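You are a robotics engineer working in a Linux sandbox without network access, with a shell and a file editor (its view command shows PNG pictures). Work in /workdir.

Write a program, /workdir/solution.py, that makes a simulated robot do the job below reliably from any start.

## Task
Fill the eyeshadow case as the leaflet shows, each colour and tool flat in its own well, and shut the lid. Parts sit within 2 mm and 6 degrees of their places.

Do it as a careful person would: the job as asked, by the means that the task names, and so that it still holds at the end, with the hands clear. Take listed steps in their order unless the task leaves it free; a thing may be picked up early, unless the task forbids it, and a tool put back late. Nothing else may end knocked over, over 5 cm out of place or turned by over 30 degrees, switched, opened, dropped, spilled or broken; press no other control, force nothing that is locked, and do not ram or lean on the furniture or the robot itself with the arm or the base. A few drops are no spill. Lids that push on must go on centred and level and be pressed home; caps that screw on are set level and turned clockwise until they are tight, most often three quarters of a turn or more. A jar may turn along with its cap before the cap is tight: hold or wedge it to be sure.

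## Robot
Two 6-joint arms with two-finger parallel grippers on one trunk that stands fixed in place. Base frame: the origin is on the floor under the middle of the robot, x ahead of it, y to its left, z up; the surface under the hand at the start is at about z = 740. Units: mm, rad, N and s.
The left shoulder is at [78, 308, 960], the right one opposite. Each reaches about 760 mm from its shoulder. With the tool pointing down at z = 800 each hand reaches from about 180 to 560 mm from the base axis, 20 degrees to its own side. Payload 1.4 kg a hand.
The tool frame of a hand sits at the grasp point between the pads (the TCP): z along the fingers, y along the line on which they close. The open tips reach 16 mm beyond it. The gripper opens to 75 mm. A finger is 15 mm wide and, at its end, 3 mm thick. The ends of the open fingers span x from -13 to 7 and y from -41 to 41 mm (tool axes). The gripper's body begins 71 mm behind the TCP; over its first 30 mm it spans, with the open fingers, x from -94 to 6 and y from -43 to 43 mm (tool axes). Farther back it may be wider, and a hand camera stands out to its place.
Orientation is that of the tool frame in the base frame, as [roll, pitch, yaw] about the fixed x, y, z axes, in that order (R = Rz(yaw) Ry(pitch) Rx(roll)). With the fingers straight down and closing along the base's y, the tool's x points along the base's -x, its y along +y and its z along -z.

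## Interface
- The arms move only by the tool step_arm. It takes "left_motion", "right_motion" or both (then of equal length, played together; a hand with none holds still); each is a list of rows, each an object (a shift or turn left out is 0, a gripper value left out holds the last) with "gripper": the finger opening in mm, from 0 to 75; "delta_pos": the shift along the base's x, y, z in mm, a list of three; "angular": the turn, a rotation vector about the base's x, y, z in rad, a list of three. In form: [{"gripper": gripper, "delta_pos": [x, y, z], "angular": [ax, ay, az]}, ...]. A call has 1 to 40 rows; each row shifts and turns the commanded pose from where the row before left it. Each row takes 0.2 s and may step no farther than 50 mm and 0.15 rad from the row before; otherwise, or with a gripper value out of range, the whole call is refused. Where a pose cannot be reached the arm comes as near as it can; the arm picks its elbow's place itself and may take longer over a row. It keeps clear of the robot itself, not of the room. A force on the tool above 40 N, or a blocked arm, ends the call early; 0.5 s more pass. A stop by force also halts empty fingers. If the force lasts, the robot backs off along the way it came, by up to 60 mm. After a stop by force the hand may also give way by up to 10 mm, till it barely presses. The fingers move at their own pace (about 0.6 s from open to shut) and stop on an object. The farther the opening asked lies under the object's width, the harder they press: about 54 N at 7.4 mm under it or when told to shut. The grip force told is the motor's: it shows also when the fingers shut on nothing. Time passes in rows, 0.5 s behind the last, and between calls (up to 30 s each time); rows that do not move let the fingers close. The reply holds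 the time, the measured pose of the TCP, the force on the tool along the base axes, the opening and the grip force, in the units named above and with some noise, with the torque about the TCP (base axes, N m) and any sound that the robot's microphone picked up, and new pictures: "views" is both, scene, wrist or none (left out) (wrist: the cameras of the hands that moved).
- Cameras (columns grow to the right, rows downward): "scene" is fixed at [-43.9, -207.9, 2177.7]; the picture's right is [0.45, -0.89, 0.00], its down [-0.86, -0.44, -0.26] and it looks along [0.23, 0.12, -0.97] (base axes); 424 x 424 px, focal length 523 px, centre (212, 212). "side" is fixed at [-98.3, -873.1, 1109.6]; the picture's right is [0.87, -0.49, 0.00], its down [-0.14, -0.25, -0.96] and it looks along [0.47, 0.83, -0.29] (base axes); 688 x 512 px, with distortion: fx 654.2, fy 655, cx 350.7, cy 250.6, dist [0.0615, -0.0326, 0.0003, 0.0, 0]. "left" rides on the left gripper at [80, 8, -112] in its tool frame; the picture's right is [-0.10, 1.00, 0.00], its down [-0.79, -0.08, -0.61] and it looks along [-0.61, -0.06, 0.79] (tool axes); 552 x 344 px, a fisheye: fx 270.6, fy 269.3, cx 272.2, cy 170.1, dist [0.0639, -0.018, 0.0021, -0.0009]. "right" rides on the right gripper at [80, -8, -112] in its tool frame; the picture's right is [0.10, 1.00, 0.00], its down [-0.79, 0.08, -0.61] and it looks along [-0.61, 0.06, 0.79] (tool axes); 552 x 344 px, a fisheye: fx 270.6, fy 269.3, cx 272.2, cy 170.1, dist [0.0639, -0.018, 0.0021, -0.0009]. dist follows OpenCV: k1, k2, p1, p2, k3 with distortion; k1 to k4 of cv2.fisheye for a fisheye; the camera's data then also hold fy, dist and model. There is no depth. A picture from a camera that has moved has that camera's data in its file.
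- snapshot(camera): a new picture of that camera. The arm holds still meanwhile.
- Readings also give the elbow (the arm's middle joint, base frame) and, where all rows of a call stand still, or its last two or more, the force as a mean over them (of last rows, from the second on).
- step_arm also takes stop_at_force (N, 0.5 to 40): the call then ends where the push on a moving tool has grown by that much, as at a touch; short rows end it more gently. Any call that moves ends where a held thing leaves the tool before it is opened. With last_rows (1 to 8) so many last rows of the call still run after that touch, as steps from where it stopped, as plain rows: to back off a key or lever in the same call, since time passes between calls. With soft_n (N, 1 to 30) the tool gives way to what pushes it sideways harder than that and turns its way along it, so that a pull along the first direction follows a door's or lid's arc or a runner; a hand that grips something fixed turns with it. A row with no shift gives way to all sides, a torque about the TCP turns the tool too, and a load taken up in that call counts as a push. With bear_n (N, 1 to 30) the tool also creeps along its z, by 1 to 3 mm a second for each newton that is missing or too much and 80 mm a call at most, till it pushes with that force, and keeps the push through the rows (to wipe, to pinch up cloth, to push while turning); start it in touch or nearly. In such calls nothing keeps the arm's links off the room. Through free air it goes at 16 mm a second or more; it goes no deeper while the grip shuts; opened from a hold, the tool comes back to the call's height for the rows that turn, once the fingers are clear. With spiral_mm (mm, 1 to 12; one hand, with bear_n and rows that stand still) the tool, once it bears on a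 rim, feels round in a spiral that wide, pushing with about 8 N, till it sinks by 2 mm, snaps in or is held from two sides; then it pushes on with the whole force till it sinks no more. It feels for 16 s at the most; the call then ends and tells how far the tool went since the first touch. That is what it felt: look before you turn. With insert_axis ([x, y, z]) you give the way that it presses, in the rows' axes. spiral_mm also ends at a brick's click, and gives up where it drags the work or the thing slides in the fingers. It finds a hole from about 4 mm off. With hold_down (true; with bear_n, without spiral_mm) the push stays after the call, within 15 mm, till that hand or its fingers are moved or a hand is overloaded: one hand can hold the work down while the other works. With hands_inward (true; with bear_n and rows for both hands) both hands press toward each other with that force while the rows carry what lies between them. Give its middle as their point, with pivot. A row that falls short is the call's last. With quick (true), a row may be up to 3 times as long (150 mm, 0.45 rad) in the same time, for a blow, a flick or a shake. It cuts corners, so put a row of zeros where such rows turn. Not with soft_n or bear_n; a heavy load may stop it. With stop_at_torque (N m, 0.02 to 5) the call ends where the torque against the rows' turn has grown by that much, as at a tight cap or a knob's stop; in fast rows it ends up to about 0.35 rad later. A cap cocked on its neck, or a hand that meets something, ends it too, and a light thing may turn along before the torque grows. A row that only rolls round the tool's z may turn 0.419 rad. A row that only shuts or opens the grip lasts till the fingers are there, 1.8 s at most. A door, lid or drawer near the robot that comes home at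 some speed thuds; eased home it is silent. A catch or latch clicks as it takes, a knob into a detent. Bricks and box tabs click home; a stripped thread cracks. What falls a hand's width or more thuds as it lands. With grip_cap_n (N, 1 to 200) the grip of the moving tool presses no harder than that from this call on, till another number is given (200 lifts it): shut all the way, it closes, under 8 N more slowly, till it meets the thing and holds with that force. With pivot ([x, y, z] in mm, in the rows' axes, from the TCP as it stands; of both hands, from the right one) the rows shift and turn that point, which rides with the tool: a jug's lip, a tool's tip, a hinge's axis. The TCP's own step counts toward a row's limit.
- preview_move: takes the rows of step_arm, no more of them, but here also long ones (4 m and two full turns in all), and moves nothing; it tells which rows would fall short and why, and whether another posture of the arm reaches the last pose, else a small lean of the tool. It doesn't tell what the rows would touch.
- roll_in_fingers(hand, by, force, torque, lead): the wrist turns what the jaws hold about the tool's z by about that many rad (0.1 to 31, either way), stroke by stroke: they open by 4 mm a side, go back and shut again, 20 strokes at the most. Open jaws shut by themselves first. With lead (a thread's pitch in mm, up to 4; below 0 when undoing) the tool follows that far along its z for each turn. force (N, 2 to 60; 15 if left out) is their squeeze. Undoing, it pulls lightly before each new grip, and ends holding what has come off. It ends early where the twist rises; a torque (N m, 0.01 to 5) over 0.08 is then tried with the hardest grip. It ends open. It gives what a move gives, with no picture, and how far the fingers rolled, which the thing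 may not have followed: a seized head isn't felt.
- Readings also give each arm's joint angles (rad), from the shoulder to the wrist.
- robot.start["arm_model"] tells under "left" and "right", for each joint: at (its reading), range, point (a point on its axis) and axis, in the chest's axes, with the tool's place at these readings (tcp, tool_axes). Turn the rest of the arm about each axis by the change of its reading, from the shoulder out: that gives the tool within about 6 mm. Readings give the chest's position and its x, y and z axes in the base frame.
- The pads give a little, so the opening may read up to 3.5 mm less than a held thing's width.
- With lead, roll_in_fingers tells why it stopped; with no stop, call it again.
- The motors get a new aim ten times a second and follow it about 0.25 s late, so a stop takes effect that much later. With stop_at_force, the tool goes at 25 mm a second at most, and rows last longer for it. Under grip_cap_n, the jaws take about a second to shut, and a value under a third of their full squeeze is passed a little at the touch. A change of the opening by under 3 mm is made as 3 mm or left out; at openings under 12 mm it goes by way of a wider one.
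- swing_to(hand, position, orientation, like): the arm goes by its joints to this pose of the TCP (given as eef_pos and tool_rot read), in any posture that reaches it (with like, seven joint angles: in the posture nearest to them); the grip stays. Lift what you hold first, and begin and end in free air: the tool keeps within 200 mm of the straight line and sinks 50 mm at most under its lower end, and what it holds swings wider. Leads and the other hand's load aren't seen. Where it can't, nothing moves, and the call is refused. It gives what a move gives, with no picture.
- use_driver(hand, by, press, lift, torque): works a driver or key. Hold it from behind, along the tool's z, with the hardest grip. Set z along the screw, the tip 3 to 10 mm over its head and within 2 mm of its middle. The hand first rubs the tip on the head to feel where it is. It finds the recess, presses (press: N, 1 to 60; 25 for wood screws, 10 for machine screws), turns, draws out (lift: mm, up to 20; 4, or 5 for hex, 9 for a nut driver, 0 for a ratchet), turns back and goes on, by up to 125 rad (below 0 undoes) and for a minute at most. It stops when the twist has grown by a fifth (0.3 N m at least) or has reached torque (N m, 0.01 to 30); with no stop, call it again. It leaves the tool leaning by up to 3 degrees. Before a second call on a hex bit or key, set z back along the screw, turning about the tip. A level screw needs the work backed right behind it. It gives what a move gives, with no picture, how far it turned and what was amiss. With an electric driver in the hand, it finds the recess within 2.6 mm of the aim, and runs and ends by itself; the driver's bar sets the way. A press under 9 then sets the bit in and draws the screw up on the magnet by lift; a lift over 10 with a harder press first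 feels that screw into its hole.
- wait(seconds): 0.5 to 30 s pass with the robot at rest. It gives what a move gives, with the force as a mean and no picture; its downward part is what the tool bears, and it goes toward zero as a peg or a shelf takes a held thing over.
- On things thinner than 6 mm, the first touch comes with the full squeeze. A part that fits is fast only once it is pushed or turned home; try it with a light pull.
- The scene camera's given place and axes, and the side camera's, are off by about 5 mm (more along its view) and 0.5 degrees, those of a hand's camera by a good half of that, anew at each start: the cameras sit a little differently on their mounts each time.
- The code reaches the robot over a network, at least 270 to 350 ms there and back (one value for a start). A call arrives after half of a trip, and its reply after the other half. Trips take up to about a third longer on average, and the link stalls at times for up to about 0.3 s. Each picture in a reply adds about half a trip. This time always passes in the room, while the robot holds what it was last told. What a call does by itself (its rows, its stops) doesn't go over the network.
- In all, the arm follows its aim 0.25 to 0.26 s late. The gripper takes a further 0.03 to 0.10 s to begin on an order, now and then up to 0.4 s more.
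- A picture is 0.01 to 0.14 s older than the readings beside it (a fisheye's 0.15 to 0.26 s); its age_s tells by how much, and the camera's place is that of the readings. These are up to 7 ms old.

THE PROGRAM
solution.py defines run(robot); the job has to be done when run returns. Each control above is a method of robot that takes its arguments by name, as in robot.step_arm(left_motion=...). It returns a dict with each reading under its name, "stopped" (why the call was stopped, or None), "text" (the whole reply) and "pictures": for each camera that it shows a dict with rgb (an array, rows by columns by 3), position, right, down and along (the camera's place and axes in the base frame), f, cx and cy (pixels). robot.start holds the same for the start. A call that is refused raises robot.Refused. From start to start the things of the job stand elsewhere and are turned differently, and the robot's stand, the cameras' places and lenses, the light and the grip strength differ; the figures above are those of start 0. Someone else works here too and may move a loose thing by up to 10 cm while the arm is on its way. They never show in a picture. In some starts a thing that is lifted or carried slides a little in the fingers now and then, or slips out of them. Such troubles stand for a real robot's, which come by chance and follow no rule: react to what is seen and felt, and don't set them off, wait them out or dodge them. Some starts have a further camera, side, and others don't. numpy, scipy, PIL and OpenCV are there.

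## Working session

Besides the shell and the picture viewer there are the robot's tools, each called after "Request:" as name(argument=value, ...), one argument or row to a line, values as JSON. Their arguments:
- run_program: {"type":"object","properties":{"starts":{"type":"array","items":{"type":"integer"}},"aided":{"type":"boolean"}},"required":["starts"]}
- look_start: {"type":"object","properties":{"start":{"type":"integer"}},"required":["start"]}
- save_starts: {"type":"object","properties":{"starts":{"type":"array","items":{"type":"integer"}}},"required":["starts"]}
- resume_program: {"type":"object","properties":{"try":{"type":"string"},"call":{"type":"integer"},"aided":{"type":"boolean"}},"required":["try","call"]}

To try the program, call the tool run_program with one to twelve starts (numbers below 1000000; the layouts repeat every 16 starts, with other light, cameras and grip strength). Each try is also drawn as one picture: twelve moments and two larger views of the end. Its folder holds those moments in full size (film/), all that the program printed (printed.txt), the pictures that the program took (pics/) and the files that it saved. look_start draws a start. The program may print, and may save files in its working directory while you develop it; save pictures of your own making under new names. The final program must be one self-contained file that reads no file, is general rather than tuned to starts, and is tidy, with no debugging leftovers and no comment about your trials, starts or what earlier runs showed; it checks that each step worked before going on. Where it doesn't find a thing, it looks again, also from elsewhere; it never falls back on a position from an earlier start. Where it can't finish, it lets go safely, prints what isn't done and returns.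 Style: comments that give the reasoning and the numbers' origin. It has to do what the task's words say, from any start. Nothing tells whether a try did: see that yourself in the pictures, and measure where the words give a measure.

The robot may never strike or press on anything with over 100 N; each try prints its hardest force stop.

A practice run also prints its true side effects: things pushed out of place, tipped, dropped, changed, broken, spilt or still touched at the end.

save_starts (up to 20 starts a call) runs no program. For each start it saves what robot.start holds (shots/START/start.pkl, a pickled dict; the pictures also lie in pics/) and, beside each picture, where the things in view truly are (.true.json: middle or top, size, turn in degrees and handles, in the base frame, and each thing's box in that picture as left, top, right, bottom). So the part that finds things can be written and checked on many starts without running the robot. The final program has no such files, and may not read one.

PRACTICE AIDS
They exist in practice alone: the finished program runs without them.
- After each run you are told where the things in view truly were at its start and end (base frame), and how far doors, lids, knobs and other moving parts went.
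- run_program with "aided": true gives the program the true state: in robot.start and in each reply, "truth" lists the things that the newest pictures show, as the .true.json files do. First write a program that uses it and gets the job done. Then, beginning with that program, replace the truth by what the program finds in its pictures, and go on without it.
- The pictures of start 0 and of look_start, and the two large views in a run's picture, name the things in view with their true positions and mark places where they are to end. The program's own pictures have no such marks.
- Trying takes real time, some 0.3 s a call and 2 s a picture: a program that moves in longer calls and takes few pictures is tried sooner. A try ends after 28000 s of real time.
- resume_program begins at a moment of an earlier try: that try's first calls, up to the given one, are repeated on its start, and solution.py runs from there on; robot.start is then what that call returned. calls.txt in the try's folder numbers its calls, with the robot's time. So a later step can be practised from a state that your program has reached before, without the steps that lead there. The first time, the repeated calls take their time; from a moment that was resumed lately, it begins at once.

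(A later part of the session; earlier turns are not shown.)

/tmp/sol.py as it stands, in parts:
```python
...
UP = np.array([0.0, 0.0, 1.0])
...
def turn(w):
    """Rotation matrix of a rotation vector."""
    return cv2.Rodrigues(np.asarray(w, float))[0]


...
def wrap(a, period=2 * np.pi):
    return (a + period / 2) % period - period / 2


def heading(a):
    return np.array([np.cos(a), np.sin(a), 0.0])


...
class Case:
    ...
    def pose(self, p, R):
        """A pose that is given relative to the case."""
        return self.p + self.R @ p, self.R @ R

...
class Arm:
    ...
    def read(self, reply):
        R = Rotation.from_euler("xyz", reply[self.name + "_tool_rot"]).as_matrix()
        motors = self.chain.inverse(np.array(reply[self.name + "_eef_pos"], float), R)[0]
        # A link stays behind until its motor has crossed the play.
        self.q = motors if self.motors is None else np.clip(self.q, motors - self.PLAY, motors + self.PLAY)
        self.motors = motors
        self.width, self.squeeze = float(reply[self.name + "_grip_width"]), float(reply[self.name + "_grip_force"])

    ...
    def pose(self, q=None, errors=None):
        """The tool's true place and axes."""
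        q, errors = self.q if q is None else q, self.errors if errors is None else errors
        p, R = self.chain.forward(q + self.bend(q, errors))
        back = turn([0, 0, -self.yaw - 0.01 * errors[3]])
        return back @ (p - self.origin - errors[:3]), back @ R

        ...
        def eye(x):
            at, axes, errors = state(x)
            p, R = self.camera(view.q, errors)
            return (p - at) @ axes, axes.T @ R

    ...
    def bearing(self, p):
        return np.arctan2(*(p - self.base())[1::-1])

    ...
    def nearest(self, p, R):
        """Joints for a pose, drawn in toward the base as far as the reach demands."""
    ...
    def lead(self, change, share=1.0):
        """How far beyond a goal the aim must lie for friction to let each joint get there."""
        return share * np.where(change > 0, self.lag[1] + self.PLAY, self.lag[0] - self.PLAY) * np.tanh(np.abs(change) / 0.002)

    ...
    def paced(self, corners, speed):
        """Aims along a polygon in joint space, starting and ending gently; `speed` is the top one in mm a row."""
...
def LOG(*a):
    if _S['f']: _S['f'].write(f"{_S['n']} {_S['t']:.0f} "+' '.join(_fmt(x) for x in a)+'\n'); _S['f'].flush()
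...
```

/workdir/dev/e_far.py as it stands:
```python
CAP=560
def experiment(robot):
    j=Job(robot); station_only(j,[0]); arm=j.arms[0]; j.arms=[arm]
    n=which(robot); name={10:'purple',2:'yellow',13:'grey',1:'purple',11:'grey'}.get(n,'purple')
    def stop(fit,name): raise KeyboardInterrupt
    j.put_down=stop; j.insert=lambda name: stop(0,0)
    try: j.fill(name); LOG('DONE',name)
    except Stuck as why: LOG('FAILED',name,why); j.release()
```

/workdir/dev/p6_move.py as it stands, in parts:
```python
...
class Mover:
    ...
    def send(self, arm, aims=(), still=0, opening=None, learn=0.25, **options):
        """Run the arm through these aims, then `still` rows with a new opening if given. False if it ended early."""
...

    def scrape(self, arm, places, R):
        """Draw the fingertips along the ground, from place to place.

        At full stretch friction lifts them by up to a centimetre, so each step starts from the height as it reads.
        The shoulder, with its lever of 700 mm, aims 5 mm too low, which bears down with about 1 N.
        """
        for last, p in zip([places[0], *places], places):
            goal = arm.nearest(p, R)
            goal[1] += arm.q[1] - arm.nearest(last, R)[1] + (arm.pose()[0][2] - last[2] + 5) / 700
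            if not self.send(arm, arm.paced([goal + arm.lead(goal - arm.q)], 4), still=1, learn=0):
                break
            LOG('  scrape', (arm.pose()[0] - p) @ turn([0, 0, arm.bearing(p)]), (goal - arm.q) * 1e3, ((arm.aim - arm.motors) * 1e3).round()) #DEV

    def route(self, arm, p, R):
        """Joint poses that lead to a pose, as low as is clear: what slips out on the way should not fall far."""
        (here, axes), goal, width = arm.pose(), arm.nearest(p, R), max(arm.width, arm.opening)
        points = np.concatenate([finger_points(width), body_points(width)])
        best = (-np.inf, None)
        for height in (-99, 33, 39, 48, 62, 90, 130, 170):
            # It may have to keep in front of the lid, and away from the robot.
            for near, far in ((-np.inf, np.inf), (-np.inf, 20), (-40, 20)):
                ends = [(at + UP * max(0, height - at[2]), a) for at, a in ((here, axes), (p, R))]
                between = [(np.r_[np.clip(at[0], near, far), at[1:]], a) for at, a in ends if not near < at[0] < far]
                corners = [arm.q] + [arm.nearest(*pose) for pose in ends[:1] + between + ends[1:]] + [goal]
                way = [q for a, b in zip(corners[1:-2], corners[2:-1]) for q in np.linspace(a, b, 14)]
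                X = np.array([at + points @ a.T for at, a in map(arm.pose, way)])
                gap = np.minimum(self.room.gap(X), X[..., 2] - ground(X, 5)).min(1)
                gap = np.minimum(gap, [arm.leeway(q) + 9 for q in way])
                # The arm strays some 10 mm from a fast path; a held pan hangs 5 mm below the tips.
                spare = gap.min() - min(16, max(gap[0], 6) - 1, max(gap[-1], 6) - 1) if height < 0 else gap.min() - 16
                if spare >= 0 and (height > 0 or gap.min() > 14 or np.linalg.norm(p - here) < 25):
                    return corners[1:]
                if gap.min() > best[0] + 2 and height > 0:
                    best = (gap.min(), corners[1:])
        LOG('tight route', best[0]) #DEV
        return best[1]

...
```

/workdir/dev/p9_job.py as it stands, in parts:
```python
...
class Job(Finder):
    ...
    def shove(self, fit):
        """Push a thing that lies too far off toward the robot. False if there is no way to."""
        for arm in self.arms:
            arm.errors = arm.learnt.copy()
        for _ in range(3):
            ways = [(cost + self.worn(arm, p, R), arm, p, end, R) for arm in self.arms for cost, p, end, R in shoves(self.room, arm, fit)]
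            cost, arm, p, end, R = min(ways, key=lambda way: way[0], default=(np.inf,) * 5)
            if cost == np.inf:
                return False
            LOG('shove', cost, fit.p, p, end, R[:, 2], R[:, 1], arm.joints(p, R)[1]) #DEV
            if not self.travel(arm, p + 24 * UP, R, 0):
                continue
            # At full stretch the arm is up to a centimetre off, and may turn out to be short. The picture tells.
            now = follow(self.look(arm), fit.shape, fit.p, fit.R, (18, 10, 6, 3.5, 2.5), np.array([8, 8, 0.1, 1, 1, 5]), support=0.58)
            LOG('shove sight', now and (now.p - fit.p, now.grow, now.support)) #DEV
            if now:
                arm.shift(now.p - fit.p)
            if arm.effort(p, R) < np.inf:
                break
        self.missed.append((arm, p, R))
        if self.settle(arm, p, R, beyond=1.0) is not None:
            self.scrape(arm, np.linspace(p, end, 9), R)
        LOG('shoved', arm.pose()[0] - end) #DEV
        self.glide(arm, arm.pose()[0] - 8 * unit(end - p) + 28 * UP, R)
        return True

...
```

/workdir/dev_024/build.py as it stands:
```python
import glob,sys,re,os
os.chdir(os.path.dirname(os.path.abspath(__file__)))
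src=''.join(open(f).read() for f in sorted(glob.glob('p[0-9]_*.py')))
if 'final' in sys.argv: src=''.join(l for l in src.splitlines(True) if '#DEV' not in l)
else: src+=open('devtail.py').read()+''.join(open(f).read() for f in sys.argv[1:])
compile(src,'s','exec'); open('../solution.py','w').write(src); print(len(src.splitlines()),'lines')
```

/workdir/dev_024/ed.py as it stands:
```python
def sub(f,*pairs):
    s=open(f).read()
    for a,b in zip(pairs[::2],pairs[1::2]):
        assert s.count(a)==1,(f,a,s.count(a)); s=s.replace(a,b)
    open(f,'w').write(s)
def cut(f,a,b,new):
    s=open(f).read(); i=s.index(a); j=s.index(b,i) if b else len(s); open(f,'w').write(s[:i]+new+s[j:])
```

```bash
cd /workdir; grep -n "def shove" -A32 dev_024/p9_job.py; ls runs | tail -30; cat dev/p2_model.py | sed -n 1,110p
```

```text
76:    def shove(self, fit):
77-        """Push a thing that lies too far off toward the robot. False if there is no way to."""
78-        ways = [(cost + self.worn(arm, p, R), arm, p, end, R) for arm in self.arms for cost, p, end, R in shoves(self.room, arm, fit)]
79-        cost, arm, p, end, R = min(ways, key=lambda way: way[0], default=(np.inf,) * 5)
80-        if cost == np.inf:
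81-            return False
82-        LOG('shove', cost, fit.p, p, end, R[:, 2], R[:, 1], arm.joints(p, R)[1]) #DEV
83-        self.missed.append((arm, p, R))
84-        arm.errors = arm.learnt.copy()
85-        if self.travel(arm, p + 24 * UP, R, 0):
86-            miss = self.settle(arm, p, R, beyond=5.0)
87-            if miss is not None:
88-                low = UP * (np.clip(miss[2], -3, 2) - 1)
89-                self.track(arm, [(at + low, R) for at in np.linspace(p, end, 6)], 6)
90-            LOG('shoved', miss, arm.pose()[0] - end) #DEV
91-            self.glide(arm, arm.pose()[0] - 8 * unit(end - p) + 28 * UP, R)
92-        return True
93-
94-    def sight(self, view, grip, fit):
95-        """Correct a thing's pose by a picture from the gripping hand, which shares its errors. False if it is gone."""
96-        (at, axes), shape = grip.found, grip.shape
97-        if not shape.tool and unit(view.p - at) @ axes[:, 2] < STEEP + 0.03 or not view.shows(view.pixel(at), 12):
98-            LOG('blind') #DEV
99-            return True
100-        # The outline's size tells the height less well than the ground does.
101-        spread = np.array([5, 5, 0.1, 1, 1, 5]) if fit.flat else np.array([4, 4, 0.7, 3, 3, 3])
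102-        now = follow(view, shape, at, axes, (10, 6, 3.5, 2.5), spread, support=0.58)
103-        if now is None or not may_be(now, fit.name) and now.doubt < 3:
104-            LOG('gone', now and now.name) #DEV
105-            return False
106-        turned = turn_of(now.R @ axes.T)
107-        LOG('sight', at, now.p - at, np.degrees(turned), now.support, now.grow) #DEV
108-        grip.found = now.p, turn(turned * UP * (not shape.round) if fit.flat else turned) @ axes
029_start58
029_start74
030_start10
030_start106
030_start13
030_start2
030_start58
030_start74
031_start10
031_start106
031_start13
031_start2
031_start26
031_start42
031_start74
031_start90
032_start106
032_start26
032_start42
032_start58
032_start74
032_start90
033_start106
033_start26
033_start58
033_start90
034_start106
034_start26
034_start74
034_start90


# ---------------------------------------------------------------- the things, as measured in the hand cameras

# Places count from the middle of the case's top as it stands at first: x toward the hinge, y to the left.
CASE = np.array([80.4, 134.75])  # half sizes
BOARD = np.array([[-109.5, -342.3], [218.5, 342.3]])  # corners
WELL_Z, REST_Z, BOARD_Z, TABLE_Z = -3.8, -2.3, -7.6, -19.6
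RESTS = np.array([[75.0, -259.0], [189.0, -215.0]])  # corners of the patch with the tools' two rows of wooden rests
HEIGHT = 9.0  # of pans and tools alike
LEAFLET, LEAN = (424.0, 304.0), rad(60)


def outside(xy, low, high):
    """Distance of points from a rectangle, below zero inside it."""
    d = np.maximum(low - xy[..., :2], xy[..., :2] - high)
    return np.minimum(d.max(-1), 0) + np.linalg.norm(np.maximum(d, 0), axis=-1)


class Case:
    """Where the case stands. It is light and lies loose on the board, so a push may shift it."""

    def __init__(self):
        self.p, self.R = np.zeros(3), np.eye(3)

    def local(self, X):
        return (X - self.p) @ self.R

    def pose(self, p, R):
        """A pose that is given relative to the case."""
        return self.p + self.R @ p, self.R @ R

    def distance(self, X):
        return outside(self.local(X), -CASE, CASE)

    def seat(self, name):
        return self.pose(WELL[name], SEATED)

    def sinks(self, X):
        """Whether all these points lie over one well, give or take 1.5 mm."""
        X = self.local(np.atleast_2d(X)) * [1, 1, 0] + UP * (WELL_Z + HEIGHT / 2)
        return any(SHAPE[name].distance(X, WELL[name], SEATED).max() < 2.4 for name in WELL)


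case = Case()


def ground(X, grow=0.0):
    """Height of case, board or table under points, with their edges moved out by `grow`."""
    return np.where(case.distance(X) < grow, 0.0, np.where(outside(X, *BOARD) < grow, BOARD_Z, TABLE_Z))


def rim_outline(half):
    """A circle or a rectangle with these half sizes, but for its corners."""
    if half[0] == half[1]:
        out = np.array([heading(a) for a in np.arange(48) * np.pi / 24])
        return np.stack([out * half[0], np.cross(UP, out), out], 1)
    sides = []
    for axis in (0, 1):
        for sign in (-1, 1):
            out, run = sign * np.eye(3)[axis], np.eye(3)[1 - axis] * (half[1 - axis] - 2)
            sides.append(trace(out * half[axis] - run, out * half[axis] + run, out, 10 + 8 * axis))
    return np.concatenate(sides)


class Shape:
    """A pan: its size, the outline of the powder, which ends `rim` short of that, and the outline of its well."""

    tool = False
    slack = 15.0  # on their way down the fingers are so much wider than the thing
    bare = 3.2  # so much of it is left below the fingertips, to go into the well

    def __init__(self, size, rim, well):
        self.round = size[0] == size[1]
        self.half = np.array(size) / 2
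        self.moments = (self.half - rim) / (2 if self.round else np.sqrt(3))
        self.edge, self.well = rim_outline(self.half - rim), rim_outline(np.array(well) / 2)[::2]
        square = np.array([[x, y, 0] for x in (-1, 0, 1) for y in (-1, 0, 1) if x or y])
        self.corners = (self.edge[::2, 2] if self.round else square) * [*self.half, 0]

    def distance(self, X, p, R):
        """Distance of points from a pan whose face has this pose."""
        local = (X - p) @ R
        side = np.hypot(local[..., 0], local[..., 1]) - self.half[0] if self.round else outside(local, -self.half, self.half)
        return np.maximum(side, np.abs(local[..., 2] + HEIGHT / 2) - HEIGHT / 2)

    def hull(self, p, R):
        """Points round the top and the bottom of a pan whose face has this pose."""
        return p + np.concatenate([self.corners, self.corners - HEIGHT * UP]) @ R.T


class Stick(Shape):
    """A tool: a round handle and a tip, posed like a long pan that just encloses it, with x toward the tip.

    `handle` gives the radius along the handle, and `tint` the weights of red, green and blue that set it off
    from the board, the case, the wood and its own tip.
    """
    tool = True
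    slack, bare = 13.0, 0.5

    def __init__(self, handle, tint):
        super().__init__((72.5, HEIGHT), 0, (74.3, 11.2))
        self.stations, self.radii = np.array(handle, float).T
        self.tint = np.array(tint, np.float32)

    def outline(self, eye):
        """The handle's sides and ends as seen from a place, all in the tool's own frame."""
        x, axis = np.eye(3)[0], -UP * HEIGHT / 2
        toward = unit((eye - axis) * [0, 1, 1])
        aside = np.cross(x, toward)
```

```bash
cd /workdir; for d in runs/033_*; do echo == $d; grep -E "shove|settle|scrape|found|FAILED|held" $d/log.txt | cut -c1-220; done
```

```text
== runs/033_start106
31 97 found purple [253.06 315.53 -10.63] [ 0. -0.  1.] -19.60 True 2.03
31 97 shove -1.04 [253.06 315.53 -10.63] [255.16 291.7   -5.61] [238.98 383.28  -5.61] [ 0.83 -0.12 -0.54] [0.53 0.44 0.72] 2.41
34 111 shove sight ([ 5.36 -1.23 -0.  ] -0.49 0.92)
34 111 shove 5.62 [253.06 315.53 -10.63] [245.22 290.68  -6.66] [252.61 343.16  -6.66] [ 0.77 -0.11 -0.63] [ 0.62 -0.09  0.78] 3.12
36 121 shove sight ([ 1.48 -0.9  -0.  ] -0.43 1.00)
36 121 shove 7.07 [253.06 315.53 -10.63] [245.46 290.65  -7.07] [252.9  343.12  -7.07] [ 0.79 -0.11 -0.6 ] [ 0.6  -0.08  0.8 ] 5.56
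38 130 shove sight ([-1.78  0.18 -0.  ] -0.42 0.98)
39 134   settle [-0.88  0.11 -0.98] [ -0.3   -1.59   4.74 -10.43  -1.41  -1.69] [ 4. 15.  1. -4.  8.  5.] [ 0.  1. -1.  0.  0.  0.]
40 136   scrape [0.31 0.14 0.64] 8.00 [ -4. -10.   8.  -5.  -7.  -7.]
41 138   scrape [-0.01  0.64  0.49] 7.13 [-4. -8.  0.  1. -8. -8.]
42 140   scrape [0.93 0.76 1.55] 3.70 [ -4. -18.  18. -10.  -8.  -8.]
43 143   scrape [-0.03 -0.37  1.7 ] 11.18 [-5. -1. -0. -3. -9. -6.]
44 145   scrape [ 0.65 -0.61  1.96] 2.16 [ -5. -15.  11.  -8.  -8.  -5.]
45 147   scrape [ 0.97 -1.85  2.1 ] 6.54 [ -8. -15.  24. -17. -11. -10.]
46 149   scrape [ 1.88 -1.82  2.46] 12.11 [-7. -7. 12.  4. -9. -1.]
47 151   scrape [ 1.62 -1.91  2.41] 10.28 [-7. -3.  1. 14. -8. -2.]
48 153   scrape [ 1.86 -2.95  1.94] 5.91 [ -9. -11.  11.   7. -10.  -1.]
48 153 shoved [ 1.55 -3.13  1.94]
56 177 found purple [254.67 354.91 -10.6 ] [-0. -0.  1.] -19.60 True 1.85
56 177 shove -2.27 [254.67 354.91 -10.6 ] [271.76 355.15  -7.24] [197.68 392.58  -7.24] [ 0.85 -0.07 -0.52] [-0.49  0.25 -0.83] 3.51
58 198 shove sight ([ 3.13 -3.55 -0.  ] -0.66 1.00)
58 198 shove -1.56 [254.67 354.91 -10.6 ] [266.5  357.38  -6.88] [197.05 392.88  -6.88] [ 0.84 -0.07 -0.54] [-0.51  0.26 -0.82] 2.49
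60 214 shove sight ([ 1.   -0.1  -0.01] -0.69 1.00)
60 214 shove -1.41 [254.67 354.91 -10.6 ] [267.31 357.35  -7.24] [197.85 392.85  -7.24] [ 0.85 -0.08 -0.52] [-0.49  0.25 -0.83] 3.57
62 229 shove sight ([-0.93 -0.3  -0.01] -0.67 1.00)
63 232   settle [ 0.26 -0.47  1.06] [ -1.32  -8.35  29.33 -30.19  -2.76  -0.79] [  3.  12.  14. -16.   9.   8.] [ 0.  1. -1.  0.  0.  0.]
64 235   scrape [1.1  0.78 2.69] 8.00 [ -2. -16.  22. -15.  -3.  -5.]
65 238   scrape [ 1.75 -0.33  2.52] 13.05 [-4. -9. 11.  3. -3. -7.]
66 241   scrape [ 2.84 -1.19  2.73] 10.97 [ -4. -16.  15.  12.   0.  -9.]
67 244   scrape [ 3.25 -1.82  2.87] 15.95 [ -5. -12.  10.  24.  -1. -10.]
68 247   scrape [ 3.64 -1.96  3.01] 16.88 [ -6. -12.  17.  13.  -3. -11.]
69 250   scrape [ 3.43 -2.13  2.88] 17.51 [ -6. -11.  16.  13.  -3. -12.]
70 252   scrape [ 4.29 -1.83  2.75] 17.07 [ -6. -14.  21.  11.  -4. -13.]
71 254   scrape [ 3.26 -2.44  2.64] 19.74 [ -8.  -9.  14.  19.  -5. -14.]
72 257   scrape [ 3.61 -1.86  2.29] 17.80 [ -6. -12.  13.  21.  -4. -14.]
72 257 shoved [ 3.53 -2.    2.29]
80 282 found purple [200.7  379.47 -10.61] [ 0. -0.  1.] -19.60 True 1.18
84 298   settle [ 2.9  -0.77 -3.59] [ -1.39 -12.99   2.01  25.75  -0.73  -0.57] [  2.  30.  -7. -11.   7.   8.] [ 0.  1. -0. -1.  0.  0.]
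== runs/033_start26
31 95 found purple [253.48 315.56 -10.66] [ 0. -0.  1.] -19.60 True 2.21
31 95 shove -1.04 [253.48 315.56 -10.66] [255.56 291.73  -5.61] [239.45 383.33  -5.61] [ 0.83 -0.12 -0.54] [0.53 0.44 0.72] 2.45
34 109 shove sight ([ 6.19 -2.08  0.  ] -0.35 0.94)
34 109 shove 5.89 [253.48 315.56 -10.66] [245.59 290.73  -6.66] [253.08 343.19  -6.66] [ 0.77 -0.11 -0.63] [ 0.62 -0.09  0.78] 2.21
36 119 shove sight ([ 1.38 -0.89 -0.  ] -0.34 0.98)
36 119 shove 7.30 [253.48 315.56 -10.66] [245.83 290.7   -7.07] [253.37 343.16  -7.07] [ 0.79 -0.11 -0.6 ] [ 0.6  -0.09  0.8 ] 4.76
38 128 shove sight ([-2.31  0.52 -0.  ] -0.35 1.00)
39 132   settle [ 0.24 -0.17  0.42] [  0.58  -3.67  12.85 -12.91   3.09  -1.7 ] [ 6. 16. -1. -4. 14.  6.] [ 0.  1. -1.  0.  0.  0.]
40 134   scrape [-0.33 -0.11 -1.12] 8.00 [-4. -8. -1. -3. -6. -9.]
41 136   scrape [-0.41 -0.52 -0.85] 3.68 [ -6. -12.  -3.  -1.  -9.  -5.]
42 138   scrape [-1.15  0.14 -0.79] 3.72 [ -5.  -4. -18.   7.  -9.  -4.]
43 140   scrape [ 0.41 -0.77  0.68] -3.79 [ -6. -21.   4.  -1. -13.  -7.]
44 143   scrape [-0.16 -1.21 -0.15] 7.10 [ -6.  -9.   2.  -4.  -7. -10.]
45 145   scrape [-0.57  0.74 -0.5 ] 5.78 [-3. -8. -4. -1. -6. -9.]
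46 147   scrape [ 0.55  0.96 -0.74] 2.68 [ -3. -18.  12.  -6.  -5. -10.]
47 149   scrape [ 0.37  0.4  -1.27] 10.56 [-2. -9.  9. -4. -3. -6.]
48 151   scrape [ 0.18 -0.17 -0.92] 10.04 [-4. -7. 11. -7. -5. -7.]
48 151 shoved [ 0.16 -0.19 -0.92]
56 174 found purple [262.85 361.04 -10.6 ] [-0. -0.  1.] -19.60 True 1.56
56 174 shove -0.79 [262.85 361.04 -10.6 ] [271.07 365.44  -6.88] [204.73 398.24  -6.88] [ 0.84 -0.06 -0.54] [-0.51  0.25 -0.82] 2.41
59 194 shove sight ([ 4.81 -2.93 -0.  ] -0.55 1.00)
59 194 shove 0.24 [262.85 361.04 -10.6 ] [268.31 367.17  -7.24] [205.67 398.42  -7.24] [ 0.85 -0.07 -0.52] [-0.49  0.25 -0.83] 3.07
61 206 shove sight ([-1.89 -0.26 -0.01] -0.66 1.00)
62 209   settle [ 0.24 -2.67  4.16] [ -3.51  13.73 -12.35  -0.29   0.26  -0.3 ] [  5.  32. -27.   9.  13.   6.] [ 0.  1. -1.  0.  0.  0.]
63 212   scrape [2.38 0.5  3.78] 8.00 [ -3. -18.  24.  -8.  -5.  -6.]
64 215   scrape [ 3.5  -1.33  4.21] 14.41 [ -4. -13.  13.  17.   2.  -9.]
65 218   scrape [ 4.42 -2.61  4.29] 15.03 [ -7. -14.  18.  18.  -3. -11.]
66 221   scrape [ 4.58 -3.54  4.36] 17.54 [ -8. -12.  17.  19.  -4. -12.]
67 224   scrape [ 4.49 -2.54  4.34] 17.32 [ -7. -12.  15.  22.  -3. -12.]
68 226   scrape [ 1.02 -1.43 -4.45] 16.96 [ -6. -20.  15.   6.  -7. -10.]
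69 229   scrape [ 0.36 -2.07 -4.39] 17.61 [ -7. -16.   9.   6. -10.  -9.]
70 231   scrape [-0.4  -2.28 -4.38] 14.12 [ -7. -17.   9.  -1.  -8.  -7.]
71 234   scrape [-0.61 -2.15 -4.24] 11.94 [ -7. -18.  10.  -7.  -9.  -7.]
71 234 shoved [-0.67 -2.13 -4.24]
77 248 found purple [259.77 361.54 -10.64] [-0. -0.  1.] -19.60 True 2.19
77 248 shove -1.45 [259.77 361.54 -10.64] [270.3  353.91  -7.94] [192.52 359.75  -7.94] [ 0.84 -0.06 -0.54] [-0.54  0.04 -0.84] 6.89
79 267 shove sight ([ 2.67 -2.25 -0.  ] -0.57 0.98)
80 271   settle [ 0.39 -0.66  2.31] [ -1.51  -2.28  20.52 -24.33  -3.06   5.39] [  3.  18.   3. -12.   8.  11.] [ 0.  1. -1.  0.  0.  0.]
81 274   scrape [ 1.03 -0.8   4.17] 8.00 [-2. -0. -6.  2. -3. -2.]
82 278   scrape [ 1.88 -1.07  3.4 ] -2.00 [ -2. -17.  -0.  11.  -4.  -2.]
83 281   scrape [ 3.03 -1.06  3.71] 4.55 [ -3. -18.  12.  10.  -6.  -2.]
84 284   scrape [ 3.8  -1.39  3.52] 11.72 [ -4. -14.  14.  16.  -7.  -3.]
85 286   scrape [ 3.66 -1.89  3.02] 15.00 [ -3. -13.  14.  19.  -1.  -3.]
86 289   scrape [ 3.33 -1.6   3.01] 16.89 [ -2. -10.  10.  23.   1.  -3.]
87 292   scrape [ 4.26 -2.12  2.6 ] 16.07 [ -3. -16.  18.  21.   0.  -4.]
88 294   scrape [ 4.8  -2.27  2.39] 20.74 [ -4. -13.  24.  13.  -0.  -4.]
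89 297   scrape [ 4.38 -2.76  2.21] 22.60 [ -5. -10.  17.  25.  -2.  -6.]
89 297 shoved [ 4.12 -3.13  2.21]
97 320 found purple [199.29 372.09 -10.61] [0. 0. 1.] -19.60 True 2.29
97 320 shove 1.02 [199.29 372.09 -10.61] [221.13 365.67  -6.08] [148.29 370.46  -6.08] [ 0.74 -0.05 -0.67] [-0.67  0.04 -0.74] 37.45
99 345 shove sight ([-0.73 -2.37 -0.  ] -0.38 1.00)
100 348   settle [ 1.11 -1.15  1.94] [-1.56  1.57  0.16  4.45  0.48 -2.25] [  4.  17. -11. -13.  10.   3.] [ 0.  1. -1. -1.  0.  0.]
101 351   scrape [ 0.78 -0.28  2.94] 8.00 [ 0. -6. -1. -2.  1. -5.]
102 353   scrape [ 0.06 -1.1  -2.14] 3.71 [ -1. -22.  12. -16.   1.  -5.]
103 356   scrape [ 2.46 -1.53 -0.92] 10.94 [ -3. -19.  11.   5.  -2.  -6.]
104 358   scrape [ 2.62 -2.13 -0.17] 16.50 [ -4. -12.   7.  10.  -3.  -8.]
105 361   scrape [ 3.15 -1.97  0.26] 15.64 [ -4. -13.  12.   5.  -3.  -9.]
106 363   scrape [ 4.15 -1.75  0.04] 16.81 [ -4. -15.  16.   8.  -4.  -9.]
107 366   scrape [ 4.93 -2.14  0.52] 19.95 [ -5. -13.  15.  14.  -6.  -9.]
108 368   scrape [ 4.82 -2.21  0.66] 21.83 [ -6. -12.  12.  24.  -7. -11.]
109 370   scrape [ 5.89 -1.62  0.83] 22.71 [ -4. -14.  20.  18.  -2.  -7.]
109 370 shoved [ 5.75 -2.07  0.83]
117 390 found purple [144.09 373.6  -10.56] [-0. -0.  1.] -19.60 True 1.37
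121 404   settle [ 1.5  -2.9  -3.32] [ -5.62 -13.47  12.01   1.67  -4.67  -4.24] [  3.  25.   3. -41.   3.   6.] [ 0.  1. -0. -1.  0.  0.]
123 408   settle [ 3.26 -2.17 -0.96] [-5.28 -9.66  8.59 12.49 -8.02 -0.58] [  3.  14.   0. -15.   2.   9.] [ 0.  1. -0. -1.  0.  0.]
== runs/033_start58
31 96 found purple [253.05 315.54 -10.61] [0. 0. 1.] -19.60 True 2.30
31 96 shove -1.52 [253.05 315.54 -10.61] [255.13 291.71  -5.61] [239.03 383.31  -5.61] [ 0.83 -0.12 -0.54] [0.53 0.44 0.72] 3.58
34 110 shove sight ([ 6.24 -1.51 -0.  ] -0.37 0.90)
34 110 shove 5.55 [253.05 315.54 -10.61] [245.18 290.7   -6.66] [252.63 343.18  -6.66] [ 0.77 -0.11 -0.63] [ 0.62 -0.09  0.78] 3.35
36 120 shove sight ([ 1.96 -1.41 -0.  ] -0.37 0.98)
36 120 shove 7.15 [253.05 315.54 -10.61] [245.41 290.68  -7.07] [252.94 343.14  -7.07] [ 0.79 -0.11 -0.6 ] [ 0.6  -0.09  0.8 ] 5.27
38 128 shove sight ([-1.12 -0.1  -0.  ] -0.35 0.92)
39 132   settle [ 0.76 -1.55  2.5 ] [-1.54  1.55  6.74 -7.4   2.28 -0.88] [ 3. 18. -6. -4. 10.  9.] [ 0.  1. -1.  0.  0.  0.]
40 134   scrape [ 0.48 -1.03  2.05] 8.00 [-5.  2.  5. -8. -8. -4.]
41 136   scrape [ 0.53 -0.04  2.42] 3.28 [-5.  1. -6.  2. -8. -3.]
42 138   scrape [ 0.32 -0.34  2.67] -0.31 [ -6.  -1. -10.   7. -12.  -7.]
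43 140   scrape [ 0.71 -0.63  2.13] -2.11 [ -6.  -9.   2.  -0. -10.  -8.]
44 142   scrape [ 0.58 -0.91  3.09] 4.17 [ -7.  -0.   2.  -4. -12.  -8.]
45 144   scrape [1.06 0.16 3.08] 2.10 [-5. -3.  0.  2. -9. -5.]
46 146   scrape [ 1.05 -1.01  3.64] 2.68 [-6. -0.  1. -0. -8. -5.]
47 148   scrape [ 1.51 -0.67  3.63] 1.53 [-5.  0. -5. 11. -7. -2.]
48 151   scrape [ 1.63 -0.62  3.58] 0.80 [-5. -2. -1. 10. -7. -4.]
48 151 shoved [ 1.56 -0.79  3.58]
56 173 found purple [254.   344.45 -10.57] [ 0. -0.  1.] -19.60 True 2.15
56 173 shove -6.61 [254.   344.45 -10.57] [270.29 344.47  -6.88] [196.8  383.05  -6.88] [ 0.83 -0.08 -0.54] [-0.51  0.27 -0.82] 2.42
58 194 shove sight ([ 3.47 -2.17 -0.  ] -0.56 0.96)
58 194 shove -5.89 [254.   344.45 -10.57] [265.86 346.76  -6.88] [196.9  383.2   -6.88] [ 0.83 -0.09 -0.54] [-0.51  0.27 -0.82] 3.23
60 208 shove sight ([-1.49 -0.09 -0.  ] -0.58 0.96)
61 211   settle [ 0.86 -1.86  3.68] [-2.76  5.49  1.5  -4.01 -0.39  1.85] [  6.  25. -12.   1.  13.   8.] [ 0.  1. -1.  0.  0.  0.]
62 214   scrape [1.83 0.03 4.6 ] 8.00 [-4. -0. -2. 10. -6. -5.]
63 217   scrape [ 2.2  -1.54  2.75] 1.18 [ -7. -17.  16.  -3. -11.  -9.]
64 220   scrape [ 3.03 -2.32  2.75] 11.00 [ -8.  -9.   6.  23.  -7. -12.]
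65 223   scrape [ 4.26 -2.26  3.06] 13.23 [ -7. -13.  14.  26.  -6. -15.]
66 226   scrape [ 4.88 -1.63  2.82] 18.60 [ -5. -12.  20.  25.   1. -14.]
67 228   scrape [ 5.79 -2.84  2.63] 22.93 [ -7. -12.  26.  28.   1. -17.]
68 231   scrape [ 4.39 -2.7   2.43] 27.29 [ -7.  -4.  13.  42.   1. -18.]
69 233   scrape [ 5.21 -2.7   2.63] 23.99 [ -6.  -7.  18.  33.   2. -18.]
70 236   scrape [ 5.21 -2.77  1.99] 24.30 [ -7.  -8.  17.  36.  -1. -19.]
70 236 shoved [ 5.06 -3.04  1.99]
79 255 found purple [197.35 376.4  -10.71] [-0. -0.  1.] -19.60 True 2.90
83 268   settle [ 2.27 -1.62 -3.93] [ -3.83 -13.19   2.75  21.78  -4.67  -0.67] [  2.  33. -10. -14.   5.   6.] [ 0.  1. -0. -1.  0.  0.]
85 272   settle [ 2.   -2.44 -1.16] [-5.42 -7.84  7.34  6.98 -6.22 -1.75] [  0.  20.  -4. -14.   2.   6.] [ 0.  1. -0. -1.  0.  0.]
== runs/033_start90
35 121 found purple [256.29 313.45 -10.62] [ 0. -0.  1.] -19.60 True 2.44
35 121 shove 5.11 [256.29 313.45 -10.62] [248.39 288.62  -6.66] [255.91 341.08  -6.66] [ 0.77 -0.11 -0.63] [ 0.62 -0.09  0.78] 4.90
37 134 shove sight ([ 2.72  0.43 -0.  ] -0.32 1.00)
38 138   settle [ 0.15 -4.28  3.68] [ -7.18   3.07   9.31 -14.25  -5.42  -0.41] [  2.  22. -11.  -0.   5.   7.] [ 0.  1. -1.  0.  0.  0.]
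39 140   scrape [ 4.06  0.07 10.43] 8.00 [-3.  8. -7. 10. -6. -3.]
40 142   scrape [ 2.88 -0.58 10.86] -2.00 [ -4.  10. -27.  16.  -9.  -8.]
41 145   scrape [ 6.11 -0.26 18.41] -12.00 [-3. -8. 12. -6. -8. -6.]
42 147   scrape [ 5.78 -0.92 18.56] -13.62 [-5. -1. -6.  6. -8. -7.]
43 149   scrape [ 5.8  -0.61 19.83] -21.32 [-3. -7. -1. -2. -5. -8.]
44 151   scrape [ 7.15 -0.29 24.73] -23.02 [-3. -2. -3.  1. -5. -8.]
45 153   scrape [ 8.9  -0.85 30.84] -30.17 [ -4.  -9.  17. -15.  -8.  -5.]
46 155   scrape [ 8.06 -0.88 29.67] -30.20 [ -5.  -5.  10. -13.  -9.  -6.]
47 157   scrape [ 7.64 -1.17 29.2 ] -32.63 [ -6.  -5.   3.  -8. -12. -13.]
47 157 shoved [ 7.48 -1.95 29.2 ]
54 172 found purple [254.56 316.54 -10.6 ] [ 0. -0.  1.] -19.60 True 1.85
54 172 shove 6.54 [254.56 316.54 -10.6 ] [246.76 291.68  -6.66] [254.07 344.17  -6.66] [ 0.77 -0.11 -0.63] [ 0.62 -0.09  0.78] 7.01
56 187 shove sight ([ 3.24 -2.36 -0.  ] -0.33 1.00)
57 191   settle [ 0.02 -1.13  0.75] [-1.25 -1.58  8.65 -9.67  1.34 -0.43] [ 3. 16. -1. -2.  9. 10.] [ 0.  1. -1.  0.  0.  0.]
58 193   scrape [ 0.76 -0.81  2.12] 8.00 [ -5.   4. -21.   9.  -8.  -7.]
59 196   scrape [ 2.81 -0.88  5.07] -2.00 [ -5. -22.  24. -16.  -8.  -5.]
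60 198   scrape [3.6  0.23 9.39] 11.32 [-4.  6.  3. -3. -9. -3.]
61 200   scrape [ 1.71 -0.39  5.2 ] 1.32 [ -4.   1. -20.  13.  -9.  -5.]
62 202   scrape [ 2.07 -0.09  6.26] -8.37 [ -3. -11. -11.   3.  -7.  -7.]
63 204   scrape [ 2.65 -0.26  8.24] -6.87 [-4. -9. -5. -1. -6. -8.]
64 206   scrape [3.26 0.07 9.11] -7.09 [ -3. -11.   1.  -3.  -6.  -9.]
65 209   scrape [2.93 0.16 9.76] -4.83 [-4. -2. -8.  1. -8. -7.]
66 211   scrape [ 4.17  0.05 10.14] -10.13 [ -4. -16.  10.  -5.  -7.  -6.]
66 211 shoved [ 4.15 -0.38 10.14]
71 226 found purple [256.81 314.87 -10.62] [ 0. -0.  1.] -19.60 True 2.42
71 226 shove 9.55 [256.81 314.87 -10.62] [248.96 290.02  -6.66] [256.37 342.5   -6.66] [ 0.77 -0.11 -0.63] [ 0.62 -0.09  0.78] 4.59
74 240 shove sight ([ 2.6   0.65 -0.  ] -0.32 1.00)
75 244   settle [-1.41 -2.62 -5.07] [ -4.63 -18.97  25.28 -16.03  -3.62   0.54] [  4.  -5.  21. -10.   7.   6.] [ 0.  1. -1.  0.  0.  0.]
76 247   scrape [1.47 0.16 5.03] 8.00 [ -3.   9. -26.  12.  -5.  -5.]
77 249   scrape [ 2.58 -0.73  5.4 ] -2.00 [ -3. -24.  26. -19.  -4.  -8.]
78 251   scrape [ 2.09 -1.09  5.57] 9.81 [ -5.   3. -13.  12. -10.  -8.]
79 254   scrape [ 1.59 -1.04  4.38] -0.19 [ -5. -13.   1.  -2. -11.  -9.]
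80 256   scrape [ 2.53 -0.43  7.37] 0.50 [ -5. -10.   3.  -3. -11. -10.]
81 258   scrape [ 3.12 -0.81  9.95] -2.19 [ -6.  -4. -10.   8. -12. -10.]
82 260   scrape [ 3.79 -0.97 12.04] -10.77 [ -5. -12.   1.  -2.  -9.  -5.]
83 262   scrape [ 3.86 -0.32 12.69] -10.30 [ -5. -13.   8.  -8. -11.  -6.]
84 264   scrape [ 3.55 -0.63 13.14] -8.30 [ -5.  -5.  -0.  -4. -12.  -6.]
84 264 shoved [ 3.47 -0.99 13.14]
93 292 found purple [255.71 315.32 -10.61] [ 0. -0.  1.] -19.60 True 2.43
93 292 shove 10.89 [255.71 315.32 -10.61] [247.86 290.47  -6.66] [255.26 342.95  -6.66] [ 0.77 -0.11 -0.63] [ 0.62 -0.09  0.78] 5.73
96 307 shove sight ([ 2.94  0.3  -0.  ] -0.35 1.00)
97 310   settle [ 0.87 -3.83  3.09] [ -5.67 -12.51  40.46 -30.71  -1.92  -1.36] [  3.   0.  33. -24.   9.   6.] [ 0.  1. -1.  0.  0.  0.]
98 313   scrape [ 1.79 -0.81  4.26] 8.00 [ -5.   6. -29.  16.  -7.  -6.]
99 315   scrape [ 2.27 -0.07  8.63] -2.00 [ -3.   5. -28.   9.  -7.  -5.]
100 318   scrape [ 5.98 -0.38 17.01] -12.00 [ -3. -12.   8.  -8.  -8.  -4.]
101 320   scrape [ 5.66 -1.16 18.8 ] -11.80 [ -5.   3. -19.   9.  -8.  -7.]
102 322   scrape [ 7.14 -0.81 20.07] -21.80 [ -3. -17.   8.  -5.  -5.  -7.]
103 324   scrape [ 6.34 -0.94 20.22] -16.05 [-4. -6. -2. -3. -7. -8.]
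104 326   scrape [ 7.28 -1.1  21.69] -21.17 [ -4. -13.   8.  -7.  -5.  -6.]
105 328   scrape [ 6.85 -0.34 21.95] -18.53 [-3. -6.  1. -6. -5. -6.]
106 330   scrape [ 6.82 -0.54 22.3 ] -22.39 [-4. -5. -5.  0. -5. -6.]
106 330 shoved [ 6.73 -1.23 22.3 ]
116 358 found purple [255.93 315.44 -10.62] [ 0. -0.  1.] -19.60 True 2.44
116 358 shove 12.94 [255.93 315.44 -10.62] [248.09 290.58  -6.66] [255.47 343.07  -6.66] [ 0.77 -0.11 -0.63] [ 0.62 -0.09  0.78] 5.53
119 374 shove sight ([ 2.73  0.12 -0.  ] -0.33 1.00)
120 378   settle [-1.14 -3.12 -3.23] [ -5.52 -32.27  64.73 -49.09  -4.47   3.08] [  4. -17.  55. -40.   6.  10.] [ 0.  1. -1.  0.  0.  0.]
121 380   scrape [ 0.7   0.05 -0.02] 8.00 [ -4. -18.  17. -18.  -7.  -5.]
122 382   scrape [ 1.89 -0.4   2.84] 14.29 [ -5. -14.  29. -23. -11.  -9.]
123 384   scrape [3.05 0.59 7.43] 17.98 [ -3.  13. -13.  11.  -9.  -7.]
124 387   scrape [ 4.15 -1.56  9.97] 7.98 [ -6.  -2.   9.  -5. -11.  -6.]
125 389   scrape [ 2.48 -0.06  7.18] -0.21 [-3. -4. -9.  0. -6. -6.]
126 391   scrape [ 4.46 -0.02 11.32] -6.41 [-3. -9. -5.  6. -7. -5.]
127 393   scrape [ 3.04 -0.6   9.55] -8.07 [ -4.  -5. -19.   9.  -7.  -4.]
128 396   scrape [ 3.94 -0.35 10.2 ] -12.93 [ -4. -17.   2.  -2.  -9.  -5.]
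129 398   scrape [ 3.43 -0.59 10.56] -4.08 [-4. -3. -6.  0. -6. -8.]
129 398 shoved [ 3.36 -0.93 10.56]
132 406 found purple [255.25 322.82 -10.62] [-0. -0.  1.] -19.60 True 2.10
132 406 shove 11.79 [255.25 322.82 -10.62] [258.37 317.02  -6.66] [244.49 318.83  -6.66] [ 0.77 -0.1  -0.63] [-0.62  0.08 -0.78] 2.10
135 423 shove sight ([ 7.6  -2.38 -0.  ] -0.52 1.00)
135 423 shove 17.49 [255.25 322.82 -10.62] [247.88 297.87  -7.07] [253.52 340.5   -7.07] [ 0.79 -0.1  -0.6 ] [ 0.6  -0.08  0.8 ] 3.45
138 438 shove sight ([-0.41  1.16 -0.  ] -0.40 1.00)
139 441   settle [ 0.96 -0.49  2.58] [  0.1   -7.23  28.15 -23.47   2.82  -0.74] [  4.   9.  16. -13.  10.   9.] [ 0.  1. -1.  0.  0.  0.]
140 444   scrape [ 2.52 -0.61  4.12] 8.00 [ -4. -15.  21. -13.  -6.  -5.]
141 446   scrape [-0.18 -0.59  1.96] 12.36 [ -5.   8. -24.   9. -10.  -9.]
142 448   scrape [ 1.84 -0.52  4.97] 2.36 [ -5. -11.   5.  -4. -10. -11.]
143 450   scrape [ 1.67 -0.07  5.34] 2.74 [-4. -5. -8.  4. -9. -9.]
144 452   scrape [3.   0.19 7.2 ] -3.05 [ -3. -16.  10.  -5.  -8.  -8.]
145 454   scrape [ 1.85 -0.76  6.11] 2.54 [ -5.  -8.   2.  -6. -10.  -9.]
146 456   scrape [ 2.21 -0.65  6.36] -0.03 [ -5. -11.   5.  -5. -10.  -9.]
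147 458   scrape [ 1.36 -0.3   6.7 ] 0.98 [ -5.  -1.  -9.  -1. -11.  -9.]
148 460   scrape [ 2.46 -0.72  6.74] -6.99 [ -5. -17.   8.  -6. -11.  -8.]
148 460 shoved [ 2.37 -0.97  6.74]
151 467 found purple [258.3  321.83 -10.62] [0. 0. 1.] -19.60 True 2.41
151 467 shove 12.95 [258.3  321.83 -10.62] [257.45 316.56  -6.66] [242.57 318.51  -6.66] [ 0.77 -0.1  -0.63] [-0.62  0.08 -0.78] 2.94
153 485 shove sight ([ 3.42 -1.32 -0.  ] -0.49 1.00)
153 485 shove 19.70 [258.3  321.83 -10.62] [250.93 296.88  -7.07] [257.88 349.43  -7.07] [ 0.79 -0.1  -0.6 ] [ 0.6  -0.08  0.8 ] 4.57
156 500 shove sight ([-0.59  1.55 -0.  ] -0.35 1.00)
157 503   settle [-0.27 -0.42 -1.97] [ -0.03 -10.17  18.57 -14.16   2.42  -4.03] [ 5.  7.  9. -9. 10.  5.] [ 0.  1. -1.  0.  0.  0.]
158 506   scrape [ 1.68 -0.3   3.21] 8.00 [-3. -4. -9.  6. -3. -5.]
159 508   scrape [ 2.26 -0.07  4.14] 0.66 [ -4. -21.  15. -10. -10.  -7.]
160 510   scrape [ 1.12 -1.46  4.6 ] 10.14 [ -6.   2. -12.   3.  -9.  -4.]
161 513   scrape [ 2.75 -0.45  4.65] 0.14 [ -5. -24.  23. -13. -11.  -6.]
162 515   scrape [ 1.76 -0.26  4.74] 12.82 [ -4.   3. -11.   9.  -8.  -6.]
163 517   scrape [ 2.08 -0.48  4.82] 2.82 [-4. -8. -7.  8. -6. -7.]
164 519   scrape [2.31 0.2  4.78] -0.13 [ -3. -10.  -9.  13.  -4.  -7.]
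165 521   scrape [ 2.37 -0.27  5.03] -0.16 [ -3. -11.  -1.   5.  -5.  -8.]
166 524   scrape [1.84 0.22 4.88] 2.52 [-3. -3. -8.  9. -5. -7.]
166 524 shoved [1.85 0.05 4.88]
169 532 found purple [253.71 329.84 -10.63] [-0. -0.  1.] -19.60 True 2.02
169 532 shove -1.53 [253.71 329.84 -10.63] [256.27 306.06  -5.61] [238.33 397.31  -5.61] [ 0.83 -0.1  -0.54] [0.53 0.45 0.72] 3.46
172 548 shove sight ([ 5.21 -0.14 -0.  ] -0.39 1.00)
172 548 shove 9.07 [253.71 329.84 -10.63] [246.38 304.83  -6.66] [251.5  347.53  -6.66] [ 0.77 -0.09 -0.63] [ 0.62 -0.07  0.78] 4.42
174 559 shove sight ([ 0.99 -0.96 -0.  ] -0.34 1.00)
175 562   settle [-0.09  0.29  2.16] [  0.66  -2.9   20.13 -24.54   1.09   1.89] [  4.  17.   4. -11.  10.  10.] [ 0.  1. -1.  0.  0.  0.]
```

```bash
cd /workdir/dev; cat > /tmp/e.py <<'EOF'
from ed import *
cut('p6_move.py', '    def scrape(self', '    def route(self', '''    def scrape(self, arm, p, end, R):
        """Draw the fingertips along the ground from p, where they have just come down, to the end.

        Near full stretch the elbow swings far for any small shift, and its friction then lifts the tips. So the
        shoulder alone, with its lever of 700 mm, sets them on the ground, and the hand turns with the swivel.
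        """
        shoulder, base, outward = np.eye(6)[1], arm.base(), heading(arm.bearing(p))
        for _ in range(3):
            drop = shoulder * (arm.pose()[0][2] - p[2] + 2) / 700
            if drop[1] > 0.003:
                self.send(arm, [arm.motors + drop + arm.lead(drop)], still=3, learn=0)
                LOG('  level', (arm.pose()[0] - p) @ turn([0, 0, arm.bearing(p)])) #DEV
        swing = UP * wrap(arm.bearing(end) - arm.bearing(p))
        inward = np.linalg.norm((p - base)[:2]) - np.linalg.norm((end - base)[:2])
        way = np.array([arm.nearest(base + turn(k * swing) @ (p - base - k * inward * (inward > 2) * outward), turn(k * swing) @ R)
                        for k in np.linspace(0, 1, 6)])
        # The shoulder aims lower than its friction asks for, which bears down with about 1 N.
        aims = way - way[0] + arm.motors + [arm.lead(step) for step in np.gradient(way, axis=0)] + 0.014 * shoulder
        self.send(arm, arm.paced(aims, 4), still=1, learn=0)

''')
sub('p9_job.py','self.scrape(arm, np.linspace(p, end, 9), R)','self.scrape(arm, p, end, R)')
EOF
python3 -c "exec(open('/tmp/e.py').read())"; cat ed.py; sed -n 105,135p p6_move.py; python3 build.py e_far.py
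```

```text
def sub(f,*pairs):
    s=open(f).read()
    for a,b in zip(pairs[::2],pairs[1::2]):
        assert s.count(a)==1,(f,a,s.count(a)); s=s.replace(a,b)
    open(f,'w').write(s)
def cut(f,a,b,new):
    s=open(f).read(); i=s.index(a); j=s.index(b,i) if b else len(s); open(f,'w').write(s[:i]+new+s[j:])
        """Slide a point that touches the case by a few mm, and end with these forces (N) downward and onward.

        The wrist's two soft joints make the shift, and the shoulder bears down. The other joints only take their
        share of the load, and so stay where their friction holds them.
        """
        levers, move = arm.levers(point), np.zeros(6)
        move[3:5] = np.linalg.solve(levers[3:5, :2].T, shift[:2])
        move[1] = -(move @ levers)[2] / levers[1, 2]
        lead = arm.lead(np.r_[0, -levers[1, 2], 0, move[3:5] / 4, 0])
        pressing = arm.motors + lead * [1, 1, 1, 0, 0, 1] + levers @ (-press * UP) / arm.STIFFNESS
        goal = arm.motors + move + lead + levers @ (pull * unit(shift) - press * UP) / arm.STIFFNESS
        return self.send(arm, np.linspace(pressing, goal, 8), still=2, learn=0)

    def scrape(self, arm, p, end, R):
        """Draw the fingertips along the ground from p, where they have just come down, to the end.

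        Near full stretch the elbow swings far for any small shift, and its friction then lifts the tips. So the
        shoulder alone, with its lever of 700 mm, sets them on the ground, and the hand turns with the swivel.
        """
        shoulder, base, outward = np.eye(6)[1], arm.base(), heading(arm.bearing(p))
        for _ in range(3):
            drop = shoulder * (arm.pose()[0][2] - p[2] + 2) / 700
            if drop[1] > 0.003:
                self.send(arm, [arm.motors + drop + arm.lead(drop)], still=3, learn=0)
                LOG('  level', (arm.pose()[0] - p) @ turn([0, 0, arm.bearing(p)])) #DEV
        swing = UP * wrap(arm.bearing(end) - arm.bearing(p))
        inward = np.linalg.norm((p - base)[:2]) - np.linalg.norm((end - base)[:2])
        way = np.array([arm.nearest(base + turn(k * swing) @ (p - base - k * inward * (inward > 2) * outward), turn(k * swing) @ R)
                        for k in np.linspace(0, 1, 6)])
        # The shoulder aims lower than its friction asks for, which bears down with about 1 N.
        aims = way - way[0] + arm.motors + [arm.lead(step) for step in np.gradient(way, axis=0)] + 0.014 * shoulder
2398 lines
```

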